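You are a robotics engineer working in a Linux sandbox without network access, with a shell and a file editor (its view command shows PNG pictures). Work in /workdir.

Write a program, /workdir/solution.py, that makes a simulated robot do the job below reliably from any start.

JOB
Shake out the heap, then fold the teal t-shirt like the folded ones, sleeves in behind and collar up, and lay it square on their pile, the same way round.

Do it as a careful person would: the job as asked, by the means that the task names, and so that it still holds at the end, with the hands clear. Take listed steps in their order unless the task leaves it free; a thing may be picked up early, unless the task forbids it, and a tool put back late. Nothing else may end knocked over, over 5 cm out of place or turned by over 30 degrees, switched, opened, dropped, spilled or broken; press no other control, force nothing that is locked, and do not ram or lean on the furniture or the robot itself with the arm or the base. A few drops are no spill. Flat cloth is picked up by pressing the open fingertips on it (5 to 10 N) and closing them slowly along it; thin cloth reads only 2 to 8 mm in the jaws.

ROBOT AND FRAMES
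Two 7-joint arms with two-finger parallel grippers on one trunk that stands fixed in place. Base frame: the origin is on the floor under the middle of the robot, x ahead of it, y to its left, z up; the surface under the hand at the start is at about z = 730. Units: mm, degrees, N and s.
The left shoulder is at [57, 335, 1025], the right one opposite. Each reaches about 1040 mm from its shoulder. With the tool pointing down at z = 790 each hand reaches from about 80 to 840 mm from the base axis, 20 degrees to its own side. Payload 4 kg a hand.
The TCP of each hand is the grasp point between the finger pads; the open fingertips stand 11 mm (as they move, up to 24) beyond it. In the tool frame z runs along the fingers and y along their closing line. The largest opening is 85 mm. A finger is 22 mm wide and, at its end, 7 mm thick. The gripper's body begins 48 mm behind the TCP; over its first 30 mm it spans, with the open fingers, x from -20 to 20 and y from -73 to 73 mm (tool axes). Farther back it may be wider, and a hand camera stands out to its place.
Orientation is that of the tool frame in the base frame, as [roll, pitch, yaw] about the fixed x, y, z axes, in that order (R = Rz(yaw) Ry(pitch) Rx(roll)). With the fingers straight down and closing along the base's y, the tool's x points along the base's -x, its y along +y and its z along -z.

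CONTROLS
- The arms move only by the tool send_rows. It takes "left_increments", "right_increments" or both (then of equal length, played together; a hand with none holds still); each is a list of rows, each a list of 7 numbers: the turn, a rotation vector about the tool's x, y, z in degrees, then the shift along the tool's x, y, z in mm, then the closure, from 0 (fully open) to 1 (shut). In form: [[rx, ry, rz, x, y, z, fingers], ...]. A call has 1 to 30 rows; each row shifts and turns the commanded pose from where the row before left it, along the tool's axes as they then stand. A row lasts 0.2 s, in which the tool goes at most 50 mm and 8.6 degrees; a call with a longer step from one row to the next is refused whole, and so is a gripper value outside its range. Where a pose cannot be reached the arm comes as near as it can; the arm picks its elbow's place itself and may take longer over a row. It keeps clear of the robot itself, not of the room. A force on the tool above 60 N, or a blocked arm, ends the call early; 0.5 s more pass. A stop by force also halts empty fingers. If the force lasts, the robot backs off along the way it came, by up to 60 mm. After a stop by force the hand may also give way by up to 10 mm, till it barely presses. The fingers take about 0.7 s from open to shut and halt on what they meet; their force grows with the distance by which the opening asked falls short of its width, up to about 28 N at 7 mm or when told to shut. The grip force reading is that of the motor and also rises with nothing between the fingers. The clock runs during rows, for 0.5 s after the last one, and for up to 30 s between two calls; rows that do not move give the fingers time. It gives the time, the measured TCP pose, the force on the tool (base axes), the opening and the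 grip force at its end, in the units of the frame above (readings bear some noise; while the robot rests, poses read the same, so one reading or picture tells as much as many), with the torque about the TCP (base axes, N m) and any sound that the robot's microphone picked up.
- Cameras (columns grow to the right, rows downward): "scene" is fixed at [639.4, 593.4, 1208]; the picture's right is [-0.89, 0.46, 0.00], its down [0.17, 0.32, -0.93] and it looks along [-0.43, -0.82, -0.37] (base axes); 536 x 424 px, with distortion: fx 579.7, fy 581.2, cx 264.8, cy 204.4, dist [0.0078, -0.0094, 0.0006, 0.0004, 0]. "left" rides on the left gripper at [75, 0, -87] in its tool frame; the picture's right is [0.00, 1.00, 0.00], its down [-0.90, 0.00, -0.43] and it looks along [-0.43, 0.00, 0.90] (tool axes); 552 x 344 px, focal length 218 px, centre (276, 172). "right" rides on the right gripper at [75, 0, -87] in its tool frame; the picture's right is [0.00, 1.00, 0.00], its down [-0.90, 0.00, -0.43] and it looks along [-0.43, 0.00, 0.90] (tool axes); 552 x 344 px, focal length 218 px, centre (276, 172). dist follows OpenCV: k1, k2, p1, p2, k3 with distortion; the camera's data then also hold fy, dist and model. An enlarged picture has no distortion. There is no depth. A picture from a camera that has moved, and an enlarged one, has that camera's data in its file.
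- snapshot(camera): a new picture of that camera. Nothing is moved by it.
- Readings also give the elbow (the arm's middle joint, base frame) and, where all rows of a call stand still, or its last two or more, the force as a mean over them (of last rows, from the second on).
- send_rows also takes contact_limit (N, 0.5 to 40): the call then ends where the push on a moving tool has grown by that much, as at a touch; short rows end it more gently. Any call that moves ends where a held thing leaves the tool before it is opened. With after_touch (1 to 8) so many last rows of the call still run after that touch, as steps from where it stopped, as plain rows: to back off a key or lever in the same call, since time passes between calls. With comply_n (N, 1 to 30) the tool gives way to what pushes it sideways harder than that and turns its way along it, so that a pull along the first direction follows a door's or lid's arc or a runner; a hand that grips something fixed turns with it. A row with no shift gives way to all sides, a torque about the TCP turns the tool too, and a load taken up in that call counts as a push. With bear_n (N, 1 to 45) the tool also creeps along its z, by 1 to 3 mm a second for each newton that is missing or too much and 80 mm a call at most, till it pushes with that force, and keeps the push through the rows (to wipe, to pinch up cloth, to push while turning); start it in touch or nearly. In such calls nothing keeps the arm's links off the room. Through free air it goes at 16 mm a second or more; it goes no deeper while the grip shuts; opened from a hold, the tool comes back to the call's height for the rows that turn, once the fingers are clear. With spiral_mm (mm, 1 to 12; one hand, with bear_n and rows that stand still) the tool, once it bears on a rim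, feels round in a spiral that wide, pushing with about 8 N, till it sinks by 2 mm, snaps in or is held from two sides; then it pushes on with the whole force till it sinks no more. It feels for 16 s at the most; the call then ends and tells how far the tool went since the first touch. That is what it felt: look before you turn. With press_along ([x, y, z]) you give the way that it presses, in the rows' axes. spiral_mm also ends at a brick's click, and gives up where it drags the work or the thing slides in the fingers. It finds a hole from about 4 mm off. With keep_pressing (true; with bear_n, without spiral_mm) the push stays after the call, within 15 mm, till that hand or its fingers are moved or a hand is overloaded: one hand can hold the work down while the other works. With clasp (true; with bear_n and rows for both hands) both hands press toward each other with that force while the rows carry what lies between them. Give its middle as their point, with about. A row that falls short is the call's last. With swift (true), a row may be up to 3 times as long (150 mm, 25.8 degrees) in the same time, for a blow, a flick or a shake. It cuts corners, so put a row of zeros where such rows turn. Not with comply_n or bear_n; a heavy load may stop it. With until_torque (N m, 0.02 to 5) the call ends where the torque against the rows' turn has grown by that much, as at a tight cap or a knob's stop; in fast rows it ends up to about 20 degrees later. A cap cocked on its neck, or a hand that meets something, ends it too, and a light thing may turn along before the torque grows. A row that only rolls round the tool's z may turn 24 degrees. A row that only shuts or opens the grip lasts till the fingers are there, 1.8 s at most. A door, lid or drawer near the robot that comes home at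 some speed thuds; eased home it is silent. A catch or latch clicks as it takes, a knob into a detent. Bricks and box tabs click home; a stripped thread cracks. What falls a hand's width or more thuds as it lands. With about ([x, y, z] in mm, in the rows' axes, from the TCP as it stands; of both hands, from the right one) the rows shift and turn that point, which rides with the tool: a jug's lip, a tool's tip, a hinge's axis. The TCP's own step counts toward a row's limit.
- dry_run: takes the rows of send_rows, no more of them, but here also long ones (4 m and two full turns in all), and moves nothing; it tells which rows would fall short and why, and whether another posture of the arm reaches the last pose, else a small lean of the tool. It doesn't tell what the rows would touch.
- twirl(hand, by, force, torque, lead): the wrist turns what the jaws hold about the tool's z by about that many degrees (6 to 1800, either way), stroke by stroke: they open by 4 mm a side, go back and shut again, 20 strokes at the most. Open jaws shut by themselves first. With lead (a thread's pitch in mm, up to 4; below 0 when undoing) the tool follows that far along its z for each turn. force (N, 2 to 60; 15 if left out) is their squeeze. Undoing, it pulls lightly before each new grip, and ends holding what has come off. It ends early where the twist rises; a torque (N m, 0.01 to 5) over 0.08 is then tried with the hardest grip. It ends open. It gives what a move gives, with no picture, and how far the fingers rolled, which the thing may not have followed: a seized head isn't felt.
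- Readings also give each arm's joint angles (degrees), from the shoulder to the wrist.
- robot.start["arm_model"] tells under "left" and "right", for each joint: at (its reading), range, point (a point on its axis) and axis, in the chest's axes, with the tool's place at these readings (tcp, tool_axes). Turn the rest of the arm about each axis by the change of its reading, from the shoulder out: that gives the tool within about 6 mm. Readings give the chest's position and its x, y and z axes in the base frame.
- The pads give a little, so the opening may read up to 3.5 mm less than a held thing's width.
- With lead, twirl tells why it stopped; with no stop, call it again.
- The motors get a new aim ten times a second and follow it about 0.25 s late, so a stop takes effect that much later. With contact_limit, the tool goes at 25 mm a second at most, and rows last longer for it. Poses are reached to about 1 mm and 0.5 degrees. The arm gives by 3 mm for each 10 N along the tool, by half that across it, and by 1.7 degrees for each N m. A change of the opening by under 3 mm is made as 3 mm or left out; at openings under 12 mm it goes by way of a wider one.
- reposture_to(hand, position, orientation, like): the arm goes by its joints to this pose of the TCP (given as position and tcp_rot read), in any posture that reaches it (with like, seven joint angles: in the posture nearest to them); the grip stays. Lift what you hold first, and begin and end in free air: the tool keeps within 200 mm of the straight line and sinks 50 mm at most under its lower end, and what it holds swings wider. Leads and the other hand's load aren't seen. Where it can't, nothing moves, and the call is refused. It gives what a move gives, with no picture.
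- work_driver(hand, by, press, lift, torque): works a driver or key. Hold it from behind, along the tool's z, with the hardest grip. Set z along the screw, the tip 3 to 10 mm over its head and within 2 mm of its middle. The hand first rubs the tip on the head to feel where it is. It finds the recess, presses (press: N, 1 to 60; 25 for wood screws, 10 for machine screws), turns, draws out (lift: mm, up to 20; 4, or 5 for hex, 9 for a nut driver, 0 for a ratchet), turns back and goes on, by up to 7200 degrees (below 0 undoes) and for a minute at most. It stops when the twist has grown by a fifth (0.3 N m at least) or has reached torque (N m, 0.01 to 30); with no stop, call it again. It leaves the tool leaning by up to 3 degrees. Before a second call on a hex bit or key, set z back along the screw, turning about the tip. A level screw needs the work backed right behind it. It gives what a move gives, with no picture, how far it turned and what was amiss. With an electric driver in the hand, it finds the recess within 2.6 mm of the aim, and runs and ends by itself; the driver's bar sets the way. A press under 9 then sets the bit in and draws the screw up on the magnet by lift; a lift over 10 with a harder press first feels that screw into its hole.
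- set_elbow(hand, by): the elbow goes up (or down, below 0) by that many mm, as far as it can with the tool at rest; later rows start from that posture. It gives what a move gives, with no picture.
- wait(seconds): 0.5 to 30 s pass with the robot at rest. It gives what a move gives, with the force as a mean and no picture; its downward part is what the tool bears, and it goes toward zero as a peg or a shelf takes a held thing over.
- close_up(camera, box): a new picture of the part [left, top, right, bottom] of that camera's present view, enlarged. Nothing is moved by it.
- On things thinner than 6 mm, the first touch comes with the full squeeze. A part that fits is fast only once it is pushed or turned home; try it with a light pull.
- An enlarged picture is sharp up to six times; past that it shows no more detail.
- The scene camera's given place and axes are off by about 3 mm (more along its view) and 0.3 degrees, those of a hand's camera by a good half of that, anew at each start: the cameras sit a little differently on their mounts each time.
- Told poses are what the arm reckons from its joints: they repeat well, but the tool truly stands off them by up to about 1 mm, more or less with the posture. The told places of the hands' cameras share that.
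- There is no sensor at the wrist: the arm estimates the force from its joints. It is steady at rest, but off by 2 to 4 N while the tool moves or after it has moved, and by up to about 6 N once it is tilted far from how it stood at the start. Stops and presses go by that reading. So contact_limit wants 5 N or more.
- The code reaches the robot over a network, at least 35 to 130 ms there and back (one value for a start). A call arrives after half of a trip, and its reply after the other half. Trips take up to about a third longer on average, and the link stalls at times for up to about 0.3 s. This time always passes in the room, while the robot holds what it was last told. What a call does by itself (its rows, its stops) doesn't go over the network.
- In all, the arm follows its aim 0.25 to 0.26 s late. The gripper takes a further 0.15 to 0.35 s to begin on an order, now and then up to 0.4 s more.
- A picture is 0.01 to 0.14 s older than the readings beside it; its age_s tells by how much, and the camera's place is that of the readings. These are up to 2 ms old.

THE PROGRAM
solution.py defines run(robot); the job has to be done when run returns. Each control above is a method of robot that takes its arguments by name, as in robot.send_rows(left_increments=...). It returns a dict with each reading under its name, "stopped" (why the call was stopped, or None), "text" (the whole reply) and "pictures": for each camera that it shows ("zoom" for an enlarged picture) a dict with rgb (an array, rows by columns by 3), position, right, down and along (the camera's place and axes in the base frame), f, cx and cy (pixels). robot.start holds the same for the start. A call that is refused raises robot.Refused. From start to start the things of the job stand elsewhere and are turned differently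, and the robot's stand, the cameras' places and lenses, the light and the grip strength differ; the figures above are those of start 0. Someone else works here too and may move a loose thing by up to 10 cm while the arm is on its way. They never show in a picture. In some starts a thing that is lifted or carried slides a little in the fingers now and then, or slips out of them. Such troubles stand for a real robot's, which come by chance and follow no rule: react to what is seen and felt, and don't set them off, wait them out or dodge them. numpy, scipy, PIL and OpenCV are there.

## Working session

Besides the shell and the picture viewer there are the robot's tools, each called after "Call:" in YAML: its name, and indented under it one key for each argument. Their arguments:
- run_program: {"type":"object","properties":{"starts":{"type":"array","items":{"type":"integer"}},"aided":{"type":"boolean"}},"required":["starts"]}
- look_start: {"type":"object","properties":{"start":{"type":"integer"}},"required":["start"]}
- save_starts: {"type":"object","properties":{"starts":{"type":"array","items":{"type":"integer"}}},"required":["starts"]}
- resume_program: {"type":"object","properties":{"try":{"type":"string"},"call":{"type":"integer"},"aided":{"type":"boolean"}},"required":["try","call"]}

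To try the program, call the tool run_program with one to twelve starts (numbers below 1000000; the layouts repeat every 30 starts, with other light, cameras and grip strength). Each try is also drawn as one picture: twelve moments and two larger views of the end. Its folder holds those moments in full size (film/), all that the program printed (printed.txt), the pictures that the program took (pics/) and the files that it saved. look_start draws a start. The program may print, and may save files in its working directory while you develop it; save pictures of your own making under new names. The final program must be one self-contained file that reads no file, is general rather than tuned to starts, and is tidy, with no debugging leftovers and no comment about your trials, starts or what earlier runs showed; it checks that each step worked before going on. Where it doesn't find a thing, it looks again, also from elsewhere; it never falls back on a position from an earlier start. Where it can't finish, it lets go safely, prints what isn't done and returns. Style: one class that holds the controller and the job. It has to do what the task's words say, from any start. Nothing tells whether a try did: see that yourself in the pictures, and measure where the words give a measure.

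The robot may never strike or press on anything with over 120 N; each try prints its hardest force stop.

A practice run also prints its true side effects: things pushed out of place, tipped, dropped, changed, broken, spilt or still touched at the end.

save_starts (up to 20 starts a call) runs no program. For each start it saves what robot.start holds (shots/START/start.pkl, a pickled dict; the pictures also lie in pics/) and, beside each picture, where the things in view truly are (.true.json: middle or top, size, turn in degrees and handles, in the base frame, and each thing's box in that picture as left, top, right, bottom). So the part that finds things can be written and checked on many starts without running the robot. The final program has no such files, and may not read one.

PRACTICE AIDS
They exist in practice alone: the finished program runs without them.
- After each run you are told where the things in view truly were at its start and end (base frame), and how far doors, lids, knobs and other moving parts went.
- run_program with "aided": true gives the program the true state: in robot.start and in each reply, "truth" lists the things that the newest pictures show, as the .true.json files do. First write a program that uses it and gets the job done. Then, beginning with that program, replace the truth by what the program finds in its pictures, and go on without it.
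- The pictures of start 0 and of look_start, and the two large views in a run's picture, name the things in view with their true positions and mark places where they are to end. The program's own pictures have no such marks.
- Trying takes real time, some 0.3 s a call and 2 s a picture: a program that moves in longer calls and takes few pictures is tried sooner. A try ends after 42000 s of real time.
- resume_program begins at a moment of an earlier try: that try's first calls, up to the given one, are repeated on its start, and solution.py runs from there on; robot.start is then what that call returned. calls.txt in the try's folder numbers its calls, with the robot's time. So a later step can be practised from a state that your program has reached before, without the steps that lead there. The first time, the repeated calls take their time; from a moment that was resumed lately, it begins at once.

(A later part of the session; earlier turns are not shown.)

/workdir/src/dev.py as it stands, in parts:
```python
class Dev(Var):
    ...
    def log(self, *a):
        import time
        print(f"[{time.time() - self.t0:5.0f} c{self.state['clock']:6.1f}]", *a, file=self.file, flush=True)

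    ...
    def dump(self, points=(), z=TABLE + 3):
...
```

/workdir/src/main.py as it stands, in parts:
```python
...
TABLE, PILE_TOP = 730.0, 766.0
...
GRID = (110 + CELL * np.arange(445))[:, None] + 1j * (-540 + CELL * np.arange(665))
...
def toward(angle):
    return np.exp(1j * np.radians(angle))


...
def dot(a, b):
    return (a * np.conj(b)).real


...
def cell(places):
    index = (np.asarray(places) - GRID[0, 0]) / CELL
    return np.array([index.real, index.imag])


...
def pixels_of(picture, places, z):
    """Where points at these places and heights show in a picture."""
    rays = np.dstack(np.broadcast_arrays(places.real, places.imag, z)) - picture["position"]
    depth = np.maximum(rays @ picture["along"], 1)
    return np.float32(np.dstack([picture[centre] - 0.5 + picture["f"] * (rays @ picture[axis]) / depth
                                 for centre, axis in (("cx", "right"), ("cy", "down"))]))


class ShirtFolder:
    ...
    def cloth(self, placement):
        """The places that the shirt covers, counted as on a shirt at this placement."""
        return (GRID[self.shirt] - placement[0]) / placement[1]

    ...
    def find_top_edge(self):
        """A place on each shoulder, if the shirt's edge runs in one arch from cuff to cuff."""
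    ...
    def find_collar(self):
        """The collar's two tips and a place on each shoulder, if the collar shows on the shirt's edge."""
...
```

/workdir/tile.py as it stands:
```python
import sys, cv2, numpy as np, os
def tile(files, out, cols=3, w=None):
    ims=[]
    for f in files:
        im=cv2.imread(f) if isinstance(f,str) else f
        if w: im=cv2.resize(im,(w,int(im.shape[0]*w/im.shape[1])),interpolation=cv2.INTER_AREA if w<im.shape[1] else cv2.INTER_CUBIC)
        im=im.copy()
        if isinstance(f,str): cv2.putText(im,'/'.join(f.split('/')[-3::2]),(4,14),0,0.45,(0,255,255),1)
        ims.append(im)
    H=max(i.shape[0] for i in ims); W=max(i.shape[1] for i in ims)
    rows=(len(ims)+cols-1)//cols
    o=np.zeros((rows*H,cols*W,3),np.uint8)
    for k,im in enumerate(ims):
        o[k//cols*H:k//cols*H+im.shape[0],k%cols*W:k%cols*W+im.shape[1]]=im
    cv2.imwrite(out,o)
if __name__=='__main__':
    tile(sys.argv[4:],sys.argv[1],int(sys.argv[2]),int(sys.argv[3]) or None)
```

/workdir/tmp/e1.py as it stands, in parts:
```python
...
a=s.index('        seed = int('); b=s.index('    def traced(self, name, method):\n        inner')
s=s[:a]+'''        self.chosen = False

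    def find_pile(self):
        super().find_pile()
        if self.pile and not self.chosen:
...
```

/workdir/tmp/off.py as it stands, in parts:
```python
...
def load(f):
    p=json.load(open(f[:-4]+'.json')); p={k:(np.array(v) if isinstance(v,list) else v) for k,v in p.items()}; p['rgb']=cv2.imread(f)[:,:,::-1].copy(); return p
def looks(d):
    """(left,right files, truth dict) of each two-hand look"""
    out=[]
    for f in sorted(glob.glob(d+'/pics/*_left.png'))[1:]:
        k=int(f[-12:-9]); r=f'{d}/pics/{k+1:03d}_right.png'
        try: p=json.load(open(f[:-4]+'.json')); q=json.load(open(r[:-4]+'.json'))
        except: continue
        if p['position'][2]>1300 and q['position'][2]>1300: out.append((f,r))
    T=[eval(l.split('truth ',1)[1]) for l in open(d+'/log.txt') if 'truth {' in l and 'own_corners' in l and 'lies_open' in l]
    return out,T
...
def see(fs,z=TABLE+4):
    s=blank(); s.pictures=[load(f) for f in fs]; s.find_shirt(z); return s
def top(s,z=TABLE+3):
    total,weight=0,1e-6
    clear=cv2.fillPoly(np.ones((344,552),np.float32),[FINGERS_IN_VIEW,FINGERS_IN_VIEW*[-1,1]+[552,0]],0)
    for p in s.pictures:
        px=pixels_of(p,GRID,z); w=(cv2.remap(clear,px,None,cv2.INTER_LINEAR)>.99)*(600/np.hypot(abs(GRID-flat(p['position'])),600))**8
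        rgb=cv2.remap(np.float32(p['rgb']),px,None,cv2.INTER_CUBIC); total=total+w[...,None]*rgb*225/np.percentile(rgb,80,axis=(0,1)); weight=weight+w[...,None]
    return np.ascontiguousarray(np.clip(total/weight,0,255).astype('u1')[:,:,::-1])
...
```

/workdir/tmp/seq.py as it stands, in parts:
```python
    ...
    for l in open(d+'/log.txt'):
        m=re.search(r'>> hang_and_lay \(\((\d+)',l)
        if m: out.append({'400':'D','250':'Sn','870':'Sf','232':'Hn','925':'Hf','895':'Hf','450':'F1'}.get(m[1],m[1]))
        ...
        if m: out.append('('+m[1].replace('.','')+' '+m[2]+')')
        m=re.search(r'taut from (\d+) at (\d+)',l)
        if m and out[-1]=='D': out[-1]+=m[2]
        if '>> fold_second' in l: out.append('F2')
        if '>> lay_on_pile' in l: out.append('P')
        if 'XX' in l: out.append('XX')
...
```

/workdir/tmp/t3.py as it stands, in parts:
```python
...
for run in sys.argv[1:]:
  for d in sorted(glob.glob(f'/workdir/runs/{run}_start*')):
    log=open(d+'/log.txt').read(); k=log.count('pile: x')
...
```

View /workdir/tmp/a.png

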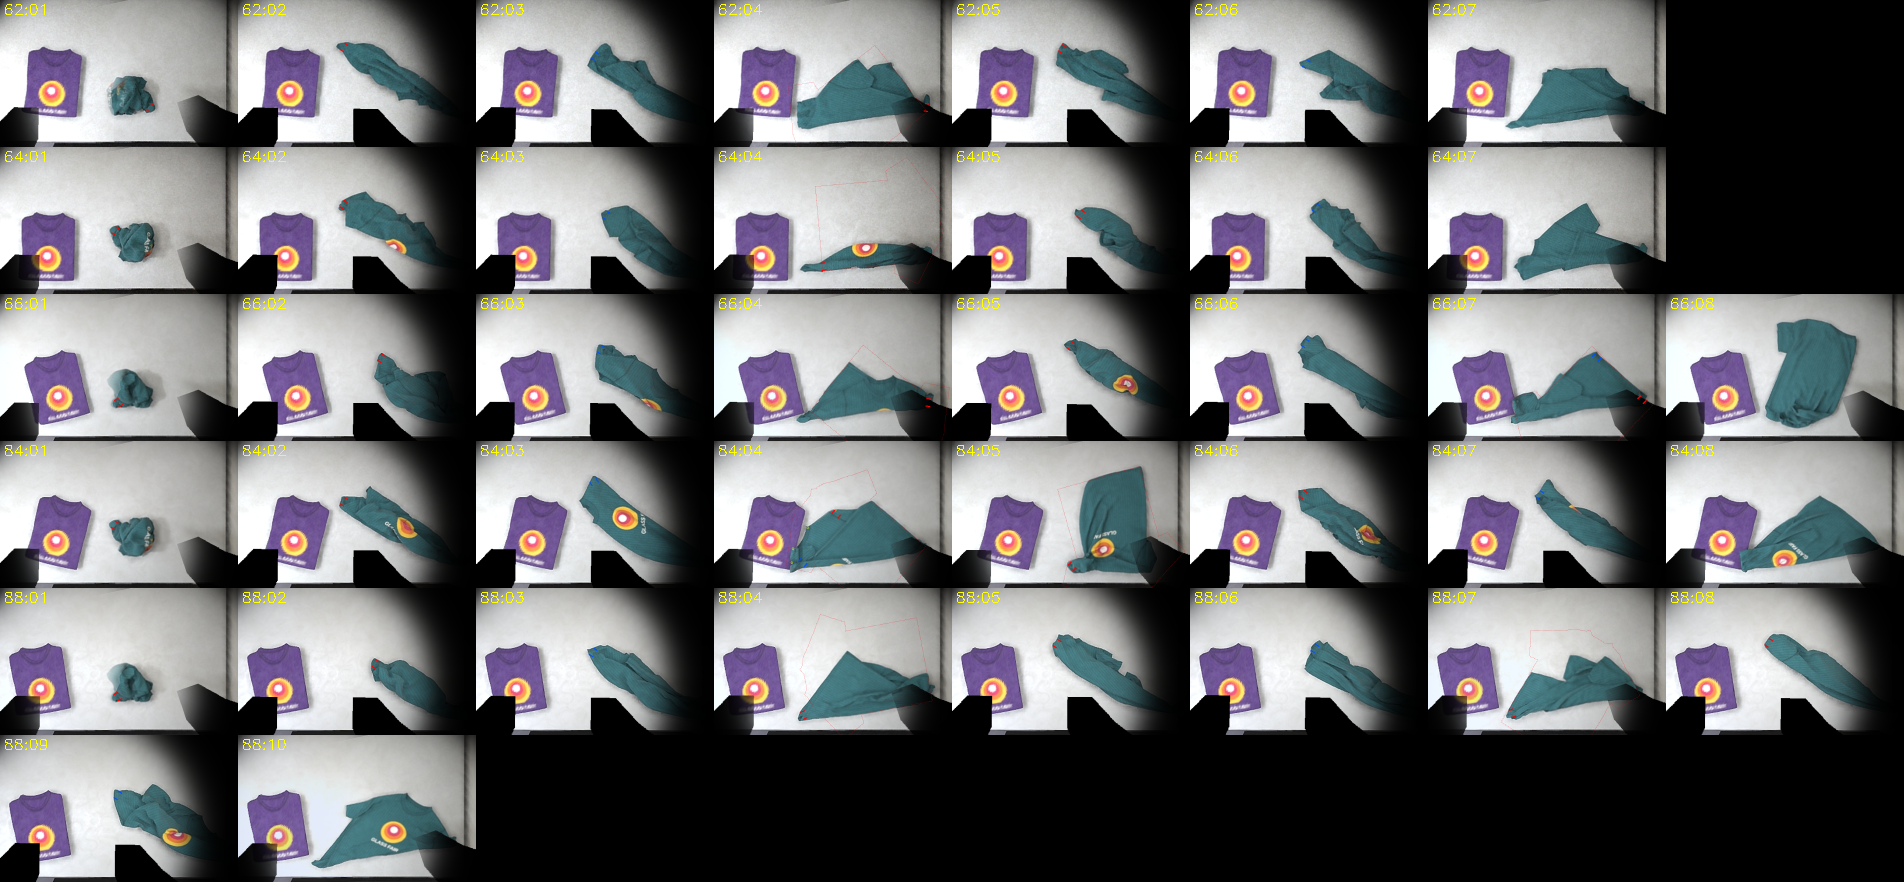

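```bash
cd /workdir/tmp; cat > dg.py <<'E'
from off import *
import sys,pickle
# collects states after each diagonal lay
out=[]
for run in ('011','012','013','014'):
  for d in sorted(glob.glob(f'/workdir/runs/{run}_start*')):
    L,T=looks(d); k=-1; last=None; tags=[]
    for l in open(d+'/log.txt'):
        m=re.search(r'>> hang_and_lay \(\((\d+)',l)
        if m: last={'400':'D','250':'Sn','870':'Sf','232':'Hn','925':'Hf','915':'Hf','450':'F1'}.get(m[1],m[1])
        m=re.search(r'taut from (\d+) at (\d+)',l)
        if m and last=='D': last+=m[2]
        if '>> fold_second' in l or '>> lay_on_pile' in l or 'XX' in l: last='x'
        if 'truth {' in l and 'own_corners' in l and 'lies_open' in l: tags.append(last); last=None
    for fs,t,tag in zip(L,T,tags):
        if tag and tag[0] in 'DSH': out.append((d[14:].replace('_start',':'),tag,fs,t))
pickle.dump(out,open('states.pkl','wb')); print(len(out),sum(o[1][0]=='D' for o in out))
E
python3 dg.py; cat > dv.py <<'E'
from off import *
import pickle,sys
S=pickle.load(open('states.pkl','rb')); ims=[]; want=sys.argv[1]
for i,(name,tag,fs,t) in enumerate(S):
    if not tag.startswith('D'): continue
    s=see(fs); c=s.find_collar(); e=s.find_top_edge(); good=bool(c) or e is not None
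    if (want=='bad')==good: continue
    im=top(s); im=np.clip(255*(im/255.)**.8,0,255).astype('u1')
    for p,col in zip(t['own_corners']+[t['neck']],[(0,0,255)]*2+[(255,80,0)]*2+[(0,255,255)]): cv2.circle(im,tuple(int(v) for v in cell(complex(*p[:2]))[::-1]),4,col,-1)
    im=np.ascontiguousarray(im[::-1,::-1][150:400,195:650]); cv2.putText(im,f'{i} {name} {tag}',(3,14),0,.5,(0,0,255),1); ims.append(im)
print(len(ims)); tile(ims,'a.png',4 if len(ims)<=28 else 5)
E
python3 dv.py bad
```

```text
178 73
26
```

View /workdir/tmp/a.png

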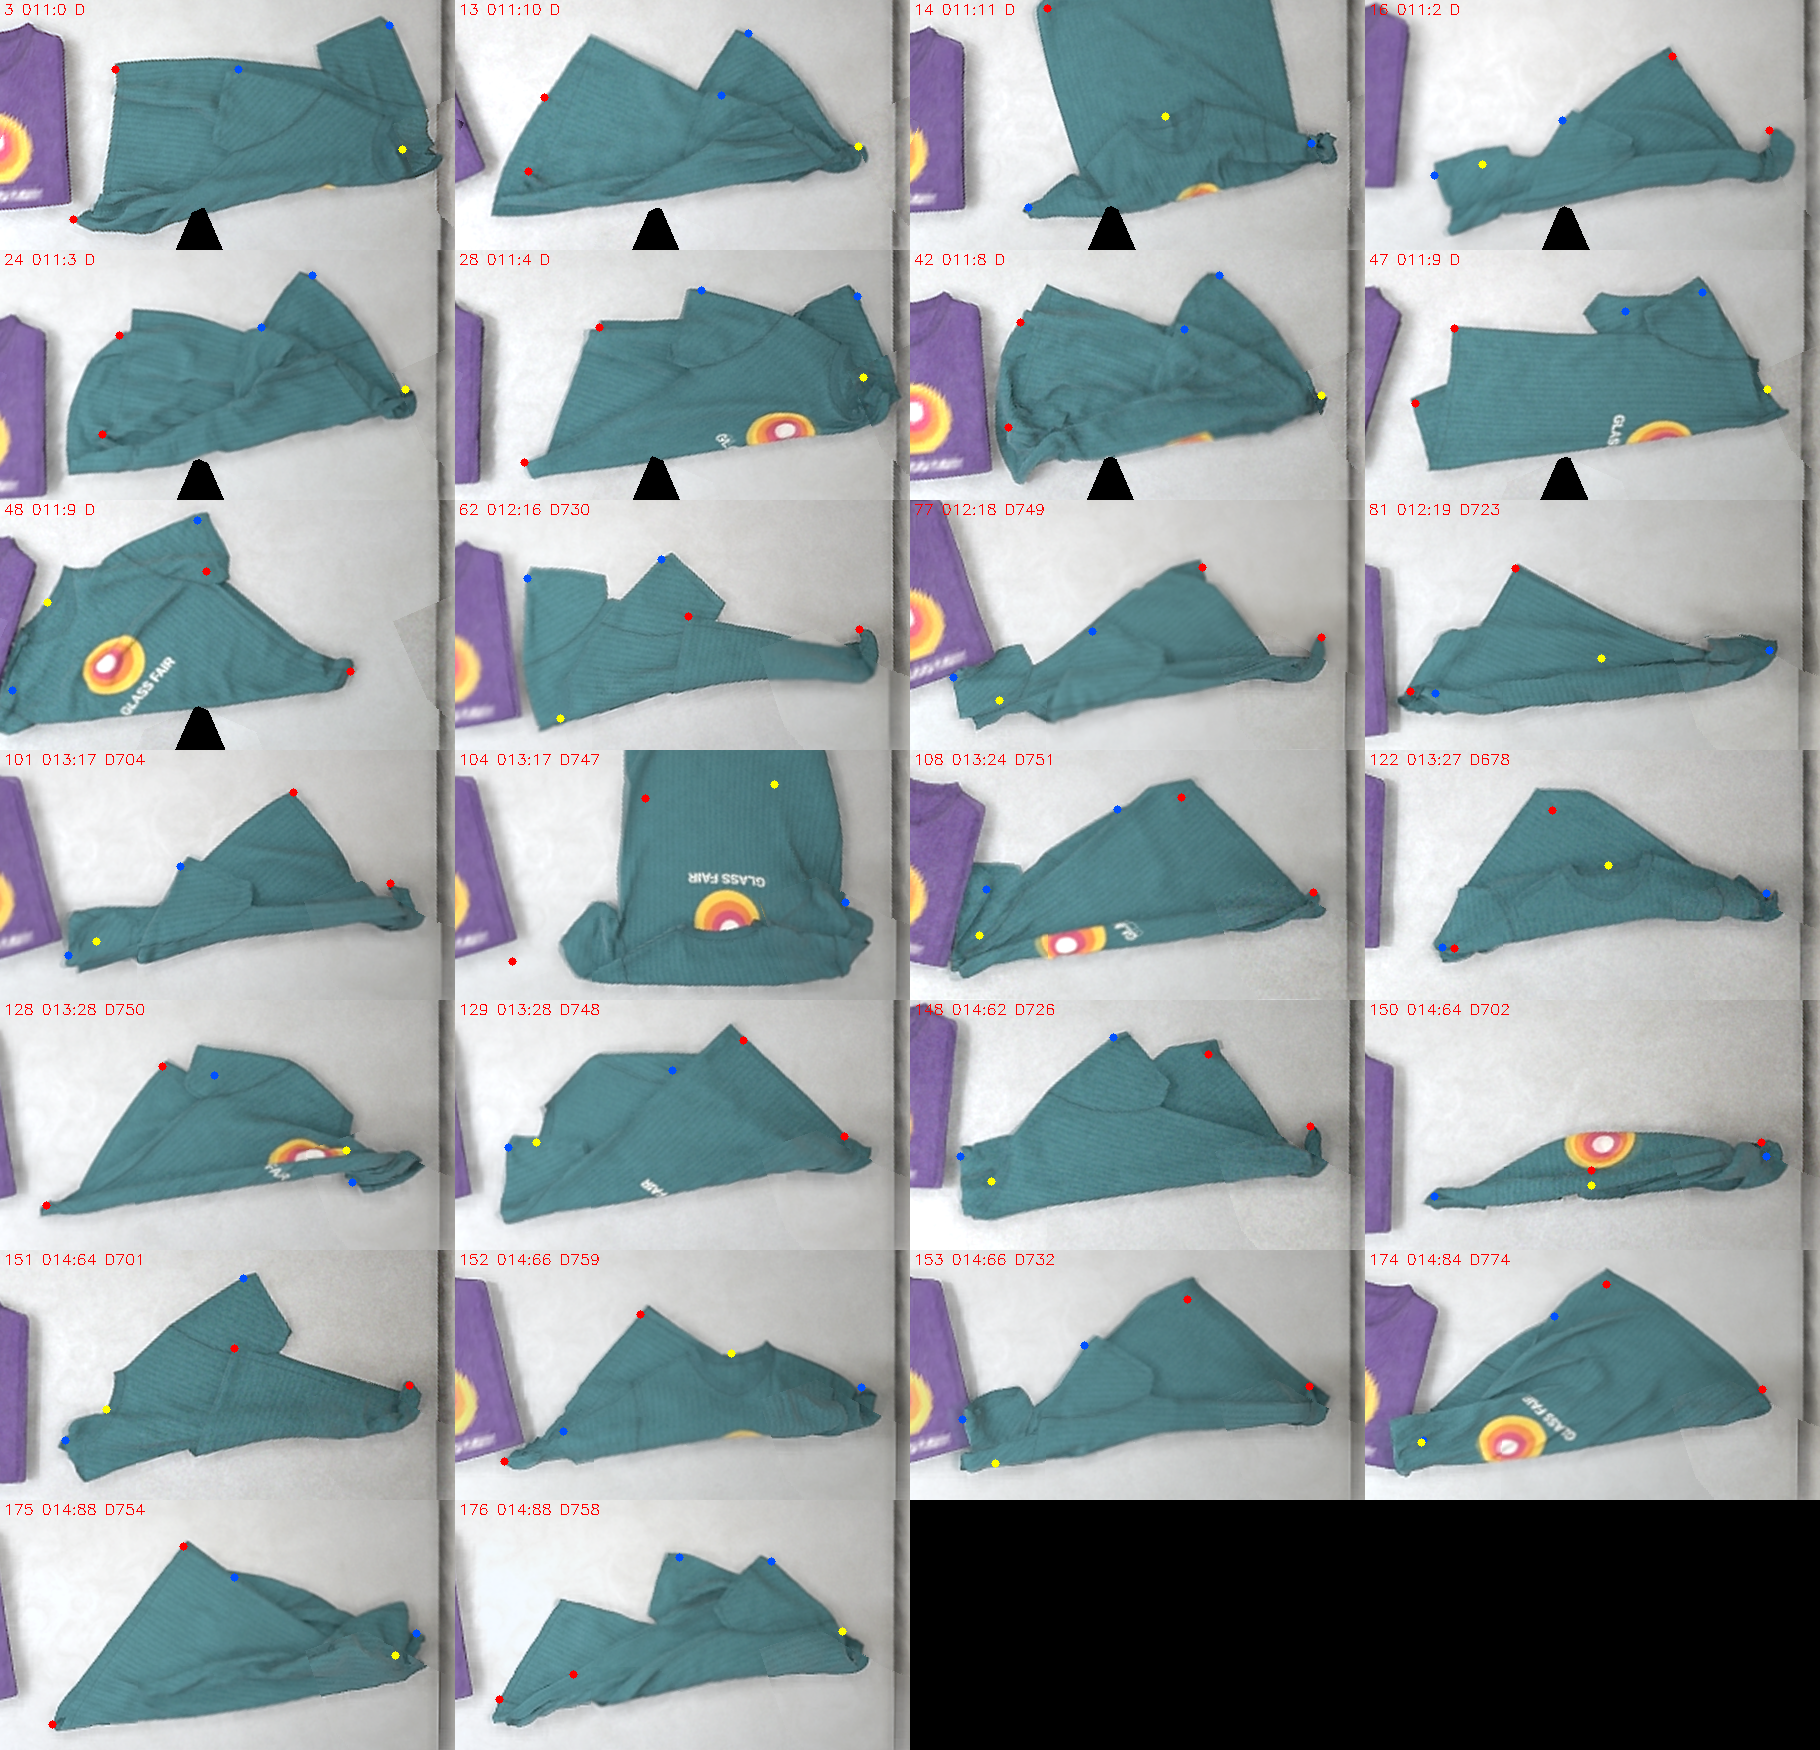

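```bash
cd /workdir/tmp; cat > tv.py <<'E'
from off import *
import pickle,sys
S=pickle.load(open('states.pkl','rb')); ims={True:[],False:[]}
for i,(name,tag,fs,t) in enumerate(S):
    if not tag.startswith('D') or name[:3]=='011': continue
    s=see(fs); good=bool(s.find_collar()) or s.find_top_edge() is not None
    d=fs[0][:-18]; prev=[f for f in sorted(glob.glob(d+'/pics/*_left.png')) if f<fs[0]][-1]
    s=see([prev]); cloth=GRID[s.shirt]; tip=cloth[np.argmax(dot(cloth,350+520j))]
    g=tip+toward(56)*(60-np.arange(330)[:,None]*1.)+toward(146)*(150-np.arange(300)[None,:]*1.)
    p=s.pictures[0]; im=cv2.remap(p['rgb'][:,:,::-1].copy(),pixels_of(p,g,TABLE+8),None,cv2.INTER_CUBIC); im=np.clip(255*(im/np.percentile(im,90,axis=(0,1))*.95)**.6,0,255).astype('u1')
    ends=sorted([complex(*q[:2]) for q in t['own_corners']+[t['neck']]],key=lambda z:-z.imag); lab='hhccn'; pts=[complex(*q[:2]) for q in t['own_corners']+[t['neck']]]
    left=''.join(l for l,z in zip(lab,pts) if z.imag>ends[0].imag-110)
    im=cv2.resize(im,None,fx=.7,fy=.7,interpolation=cv2.INTER_AREA)
    cv2.putText(im,f'{i} {name} {tag} {left}',(3,14),0,.45,(0,140,0) if good else (0,0,255),1); ims[good].append(im)
print({k:len(v) for k,v in ims.items()}); tile(ims[False]+ims[True],'a.png',9)
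E
python3 tv.py
```

```text
{True: 35, False: 17}
```

View /workdir/tmp/a.png

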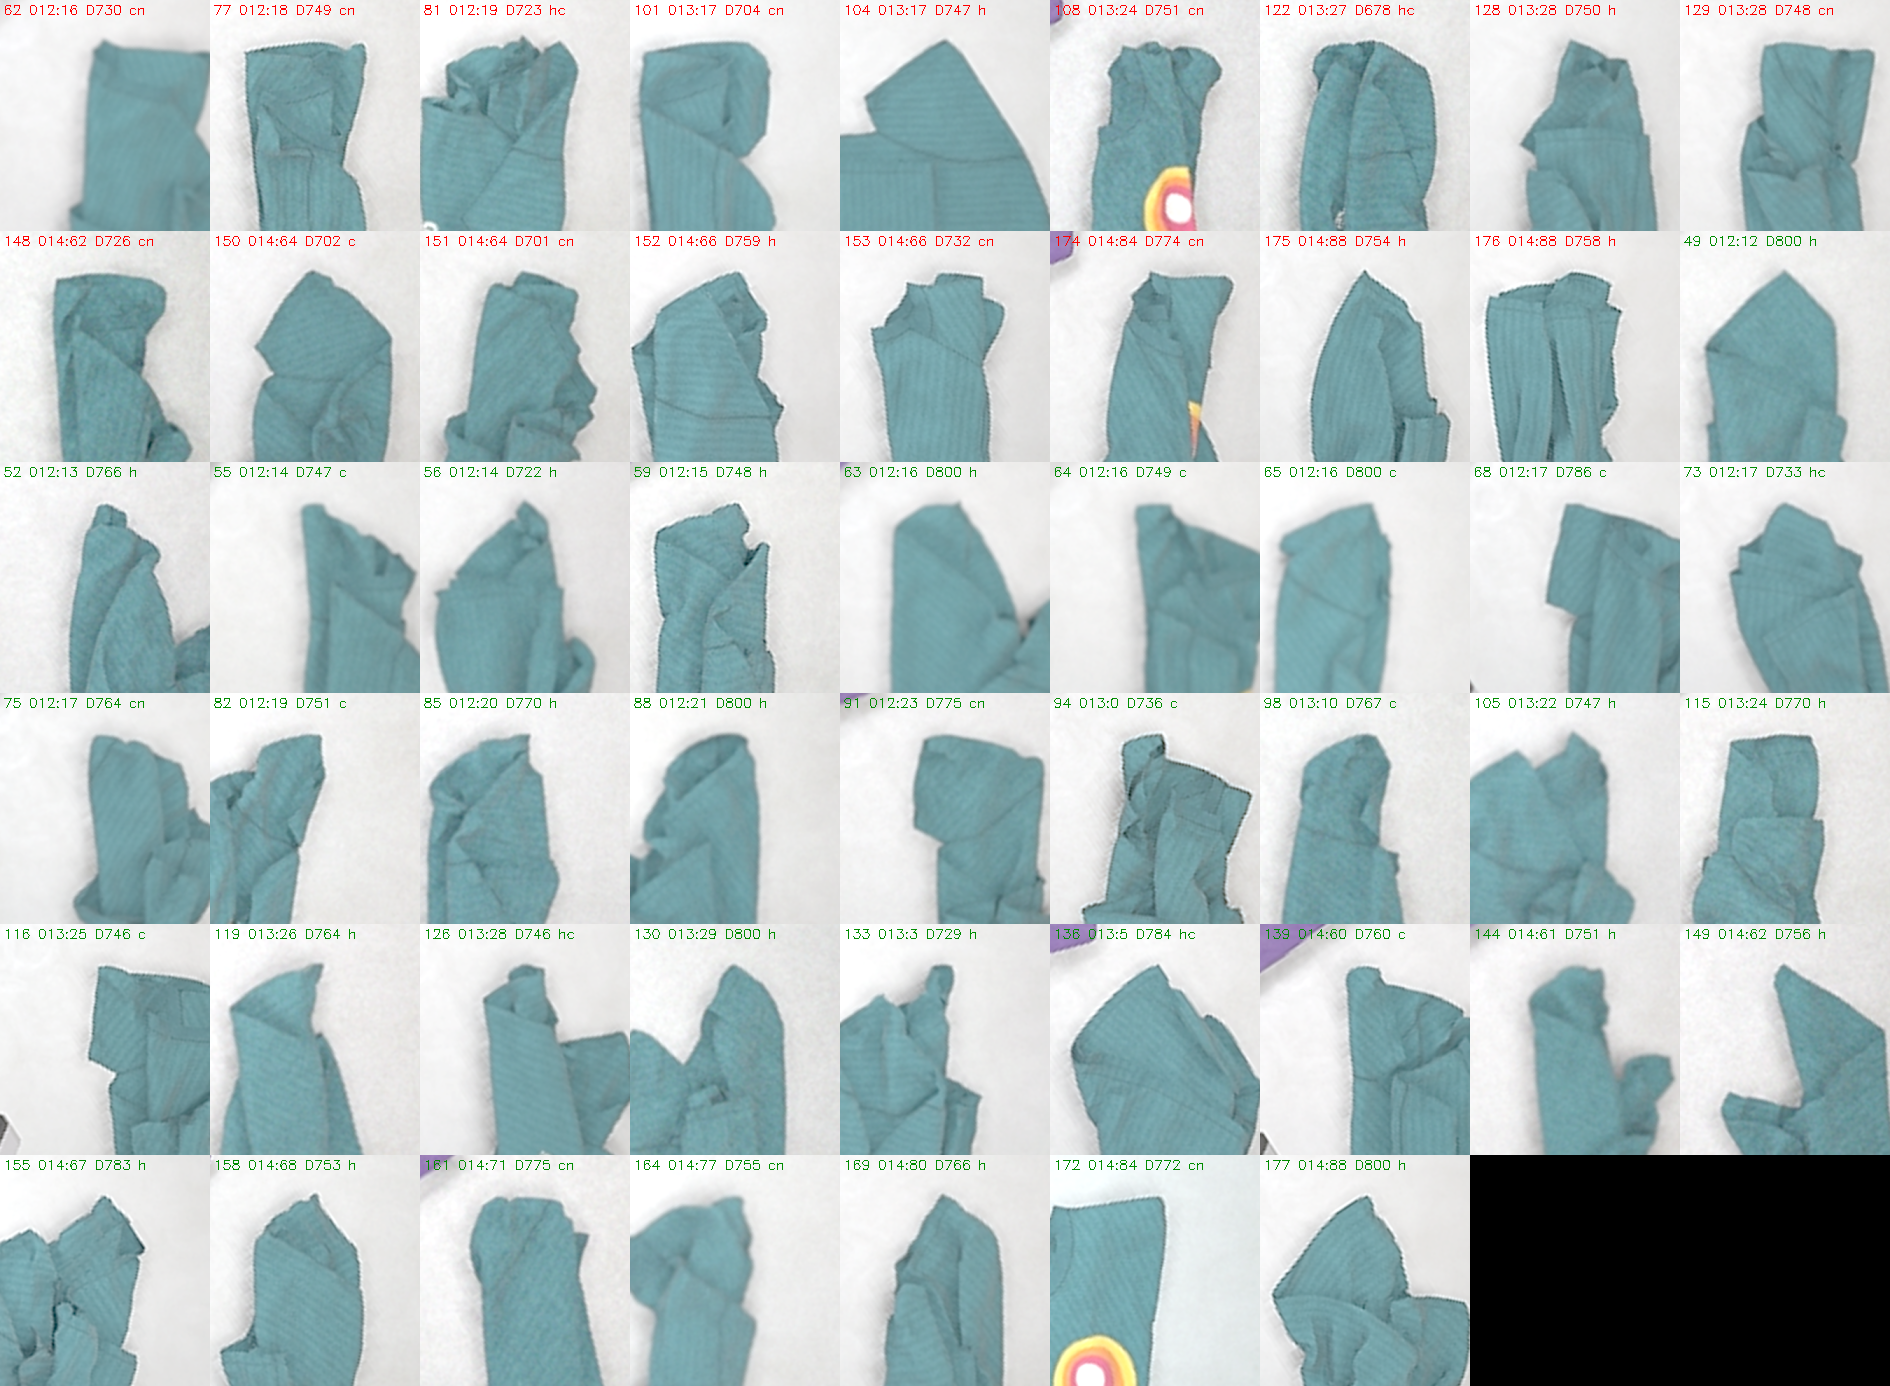

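```bash
cd /workdir; for n in 60 77; do grep -v "sent\|went\|truth\|snap\|stopped in row.*changed" runs/014_start$n/log.txt | cut -c1-200 | awk '/spread_out/{p=1}p' | head -44 | grep -v "hang_and_lay\|>> spread"; done; python3 - <<'E'
import cv2,numpy as np,sys,re,glob
sys.path.insert(0,'.')
from tile import tile
ims=[]
for n,ks in [(60,(4,5,6,7,8)),(77,(4,5,6,7,8)),(61,(4,5,6,7,8)),(80,(6,7,8,9,10))]:
    for k in ks:
        im=cv2.resize(cv2.imread(f'runs/014_start{n}/dbg_{k:02d}.png')[:,130:],None,fx=.72,fy=.72,interpolation=cv2.INTER_AREA); cv2.putText(im,f'{n}:{k}',(3,14),0,.5,(0,255,255),1); ims.append(im)
tile(ims,'tmp/a.png',5)
E
```

```text
[ 4534 c  89.1]    collar [[569.+176.j 491.+252.j]
 [654. +22.j 314.+266.j]]
[ 4534 c  89.1]    misfit (369-45j) 59 within12 0.36 within25 0.43 max 236 beyond 83 up False
[ 4535 c  89.1] >> lay_by_shoulders (array([654 +22j, 314+265j]),)
[ 4535 c  89.1] >> pinch ({'left': ((314+206j), (144)), 'right': ((632+12j), (144))}, (148), [((490-110j), (105), (384)), ((250-110j), 90, (384)), ((870-110j), 90, (384))], ())
[ 5397 c 123.5]    collar None
[ 5397 c 123.5]    misfit (384-100j) -170 within12 0.34 within25 0.46 max 141 beyond 11 up True
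[ 5397 c 123.5] >> lay_by_hem 
[ 5397 c 123.5] >> pinch ({'left': ((654+162j), (201)), 'right': ((802-216j), (201))}, (111), [((899-45j), 97, 412), ((249-45j), 97, 412)], [])
[ 6004 c 156.1]    collar None
[ 6004 c 156.1]    misfit (520-84j) -174 within12 0.65 within25 0.80 max 62 beyond 28 up True
[ 6004 c 156.1] >> lay_by_shoulders (array([357 -333j, 311+129j]),)
[ 6005 c 156.1] >> pinch ({'left': ((312+130j), (95)), 'right': ((358-334j), (95))}, (95), [((490-110j), (105), (478)), ((250-110j), 90, (478)), ((870-110j), 90, (478))], ())
[ 7030 c 196.3]    collar None
[ 7030 c 196.3]    misfit (426-111j) 179 within12 0.53 within25 0.74 max 95 beyond 36 up True
[ 7030 c 196.3] >> lay_by_hem 
[ 7030 c 196.3] >> pinch ({'left': ((810+110j), (178)), 'right': ((800-318j), (178))}, (88), [((899-45j), 97, 412), ((249-45j), 97, 412)], [])
[ 7434 c 215.9]      !! stops so far: 1, the hardest at 79 N
[ 7434 c 215.9]      !! stopped in row 30 (right hand): the force on the tool passed its limit at 79 N (the readings are from after the stop); the commanded pose is now the measured one
[ 7434 c 215.9] >> put_down 
[ 7476 c 217.2]      !! stops so far: 1, the hardest at 79 N
[ 7545 c 219.6]      !! stops so far: 1, the hardest at 79 N
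[ 7554 c 223.5]      !! stops so far: 1, the hardest at 79 N
[ 7562 c 227.0]      !! stops so far: 1, the hardest at 79 N
[ 7566 c 228.4]      !! stops so far: 1, the hardest at 79 N
[ 7569 c 228.4] Traceback (most recent call last):
  File "solution.py", line 1143, in run
    job.work()
    ~~~~~~~~^^
  File "solution.py", line 930, in work
    self.survey()
    ~~~~~~~~~~~^^
  File "solution.py", line 490, in survey
    self.look(HANDS, shift)
    ~~~~~~~~~^^^^^^^^^^^^^^
  File "solution.py", line 1136, in look
[ 4529 c  90.9]    collar [[499.+191.j 355.+291.j]
 [582. +33.j 276.+303.j]]
[ 4529 c  90.9]    misfit (270+84j) 127 within12 0.23 within25 0.28 max 197 beyond 103 up False
[ 4529 c  90.9] >> lay_by_shoulders (array([581 +32j, 276+303j]),)
[ 4529 c  90.9] >> pinch ({'left': ((304+222j), (138)), 'right': ((558+28j), (138))}, (142), [((490-110j), (114), (331)), ((250-110j), 90, (331)), ((870-110j), 90, (331))], ())
[ 5599 c 132.5]    collar None
[ 5599 c 132.5]    misfit (394-156j) -163 within12 0.30 within25 0.41 max 160 beyond 12 up False
[ 5599 c 132.5] >> lay_by_hem 
[ 5599 c 132.5] >> pinch ({'left': ((714+72j), (194)), 'right': ((788-234j), (194))}, (103), [((274-13j), 78, 412), ((934-13j), 78, 412)], [])
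[ 6555 c 168.5]    collar [[823.-166.j 861. -34.j]
 [699.-292.j 850. +40.j]]
[ 6555 c 168.5]    misfit (575-27j) -17 within12 0.36 within25 0.39 max 156 beyond 5 up False
[ 6555 c 168.5] >> lay_by_shoulders (array([698-292j, 849  +39j]),)
[ 6555 c 168.5] >> pinch ({'left': ((834+26j), (0)), 'right': ((688-270j), (65))}, (63), [((490-110j), (114), (342)), ((250-110j), 90, (342)), ((870-110j), 90, (342))], ())
[ 7298 c 205.7]    collar None
[ 7299 c 205.7]    misfit (394-103j) -177 within12 0.41 within25 0.54 max 127 beyond 23 up True
[ 7299 c 205.7] >> lay_by_hem 
[ 7299 c 205.7] >> pinch ({'left': ((764+94j), (182)), 'right': ((780-294j), (182))}, (92), [((899-45j), 97, 412), ((249-45j), 97, 412)], [])
[ 7925 c 241.0] Traceback (most recent call last):
  File "solution.py", line 1143, in run
    job.work()
    ~~~~~~~~^^
  File "solution.py", line 930, in work
    self.survey()
    ~~~~~~~~~~~^^
  File "solution.py", line 490, in survey
    self.look(HANDS, shift)
    ~~~~~~~~~^^^^^^^^^^^^^^
  File "solution.py", line 1136, in look
    raise TimeoutError
TimeoutError

[ 7925 c 241.0] end
```

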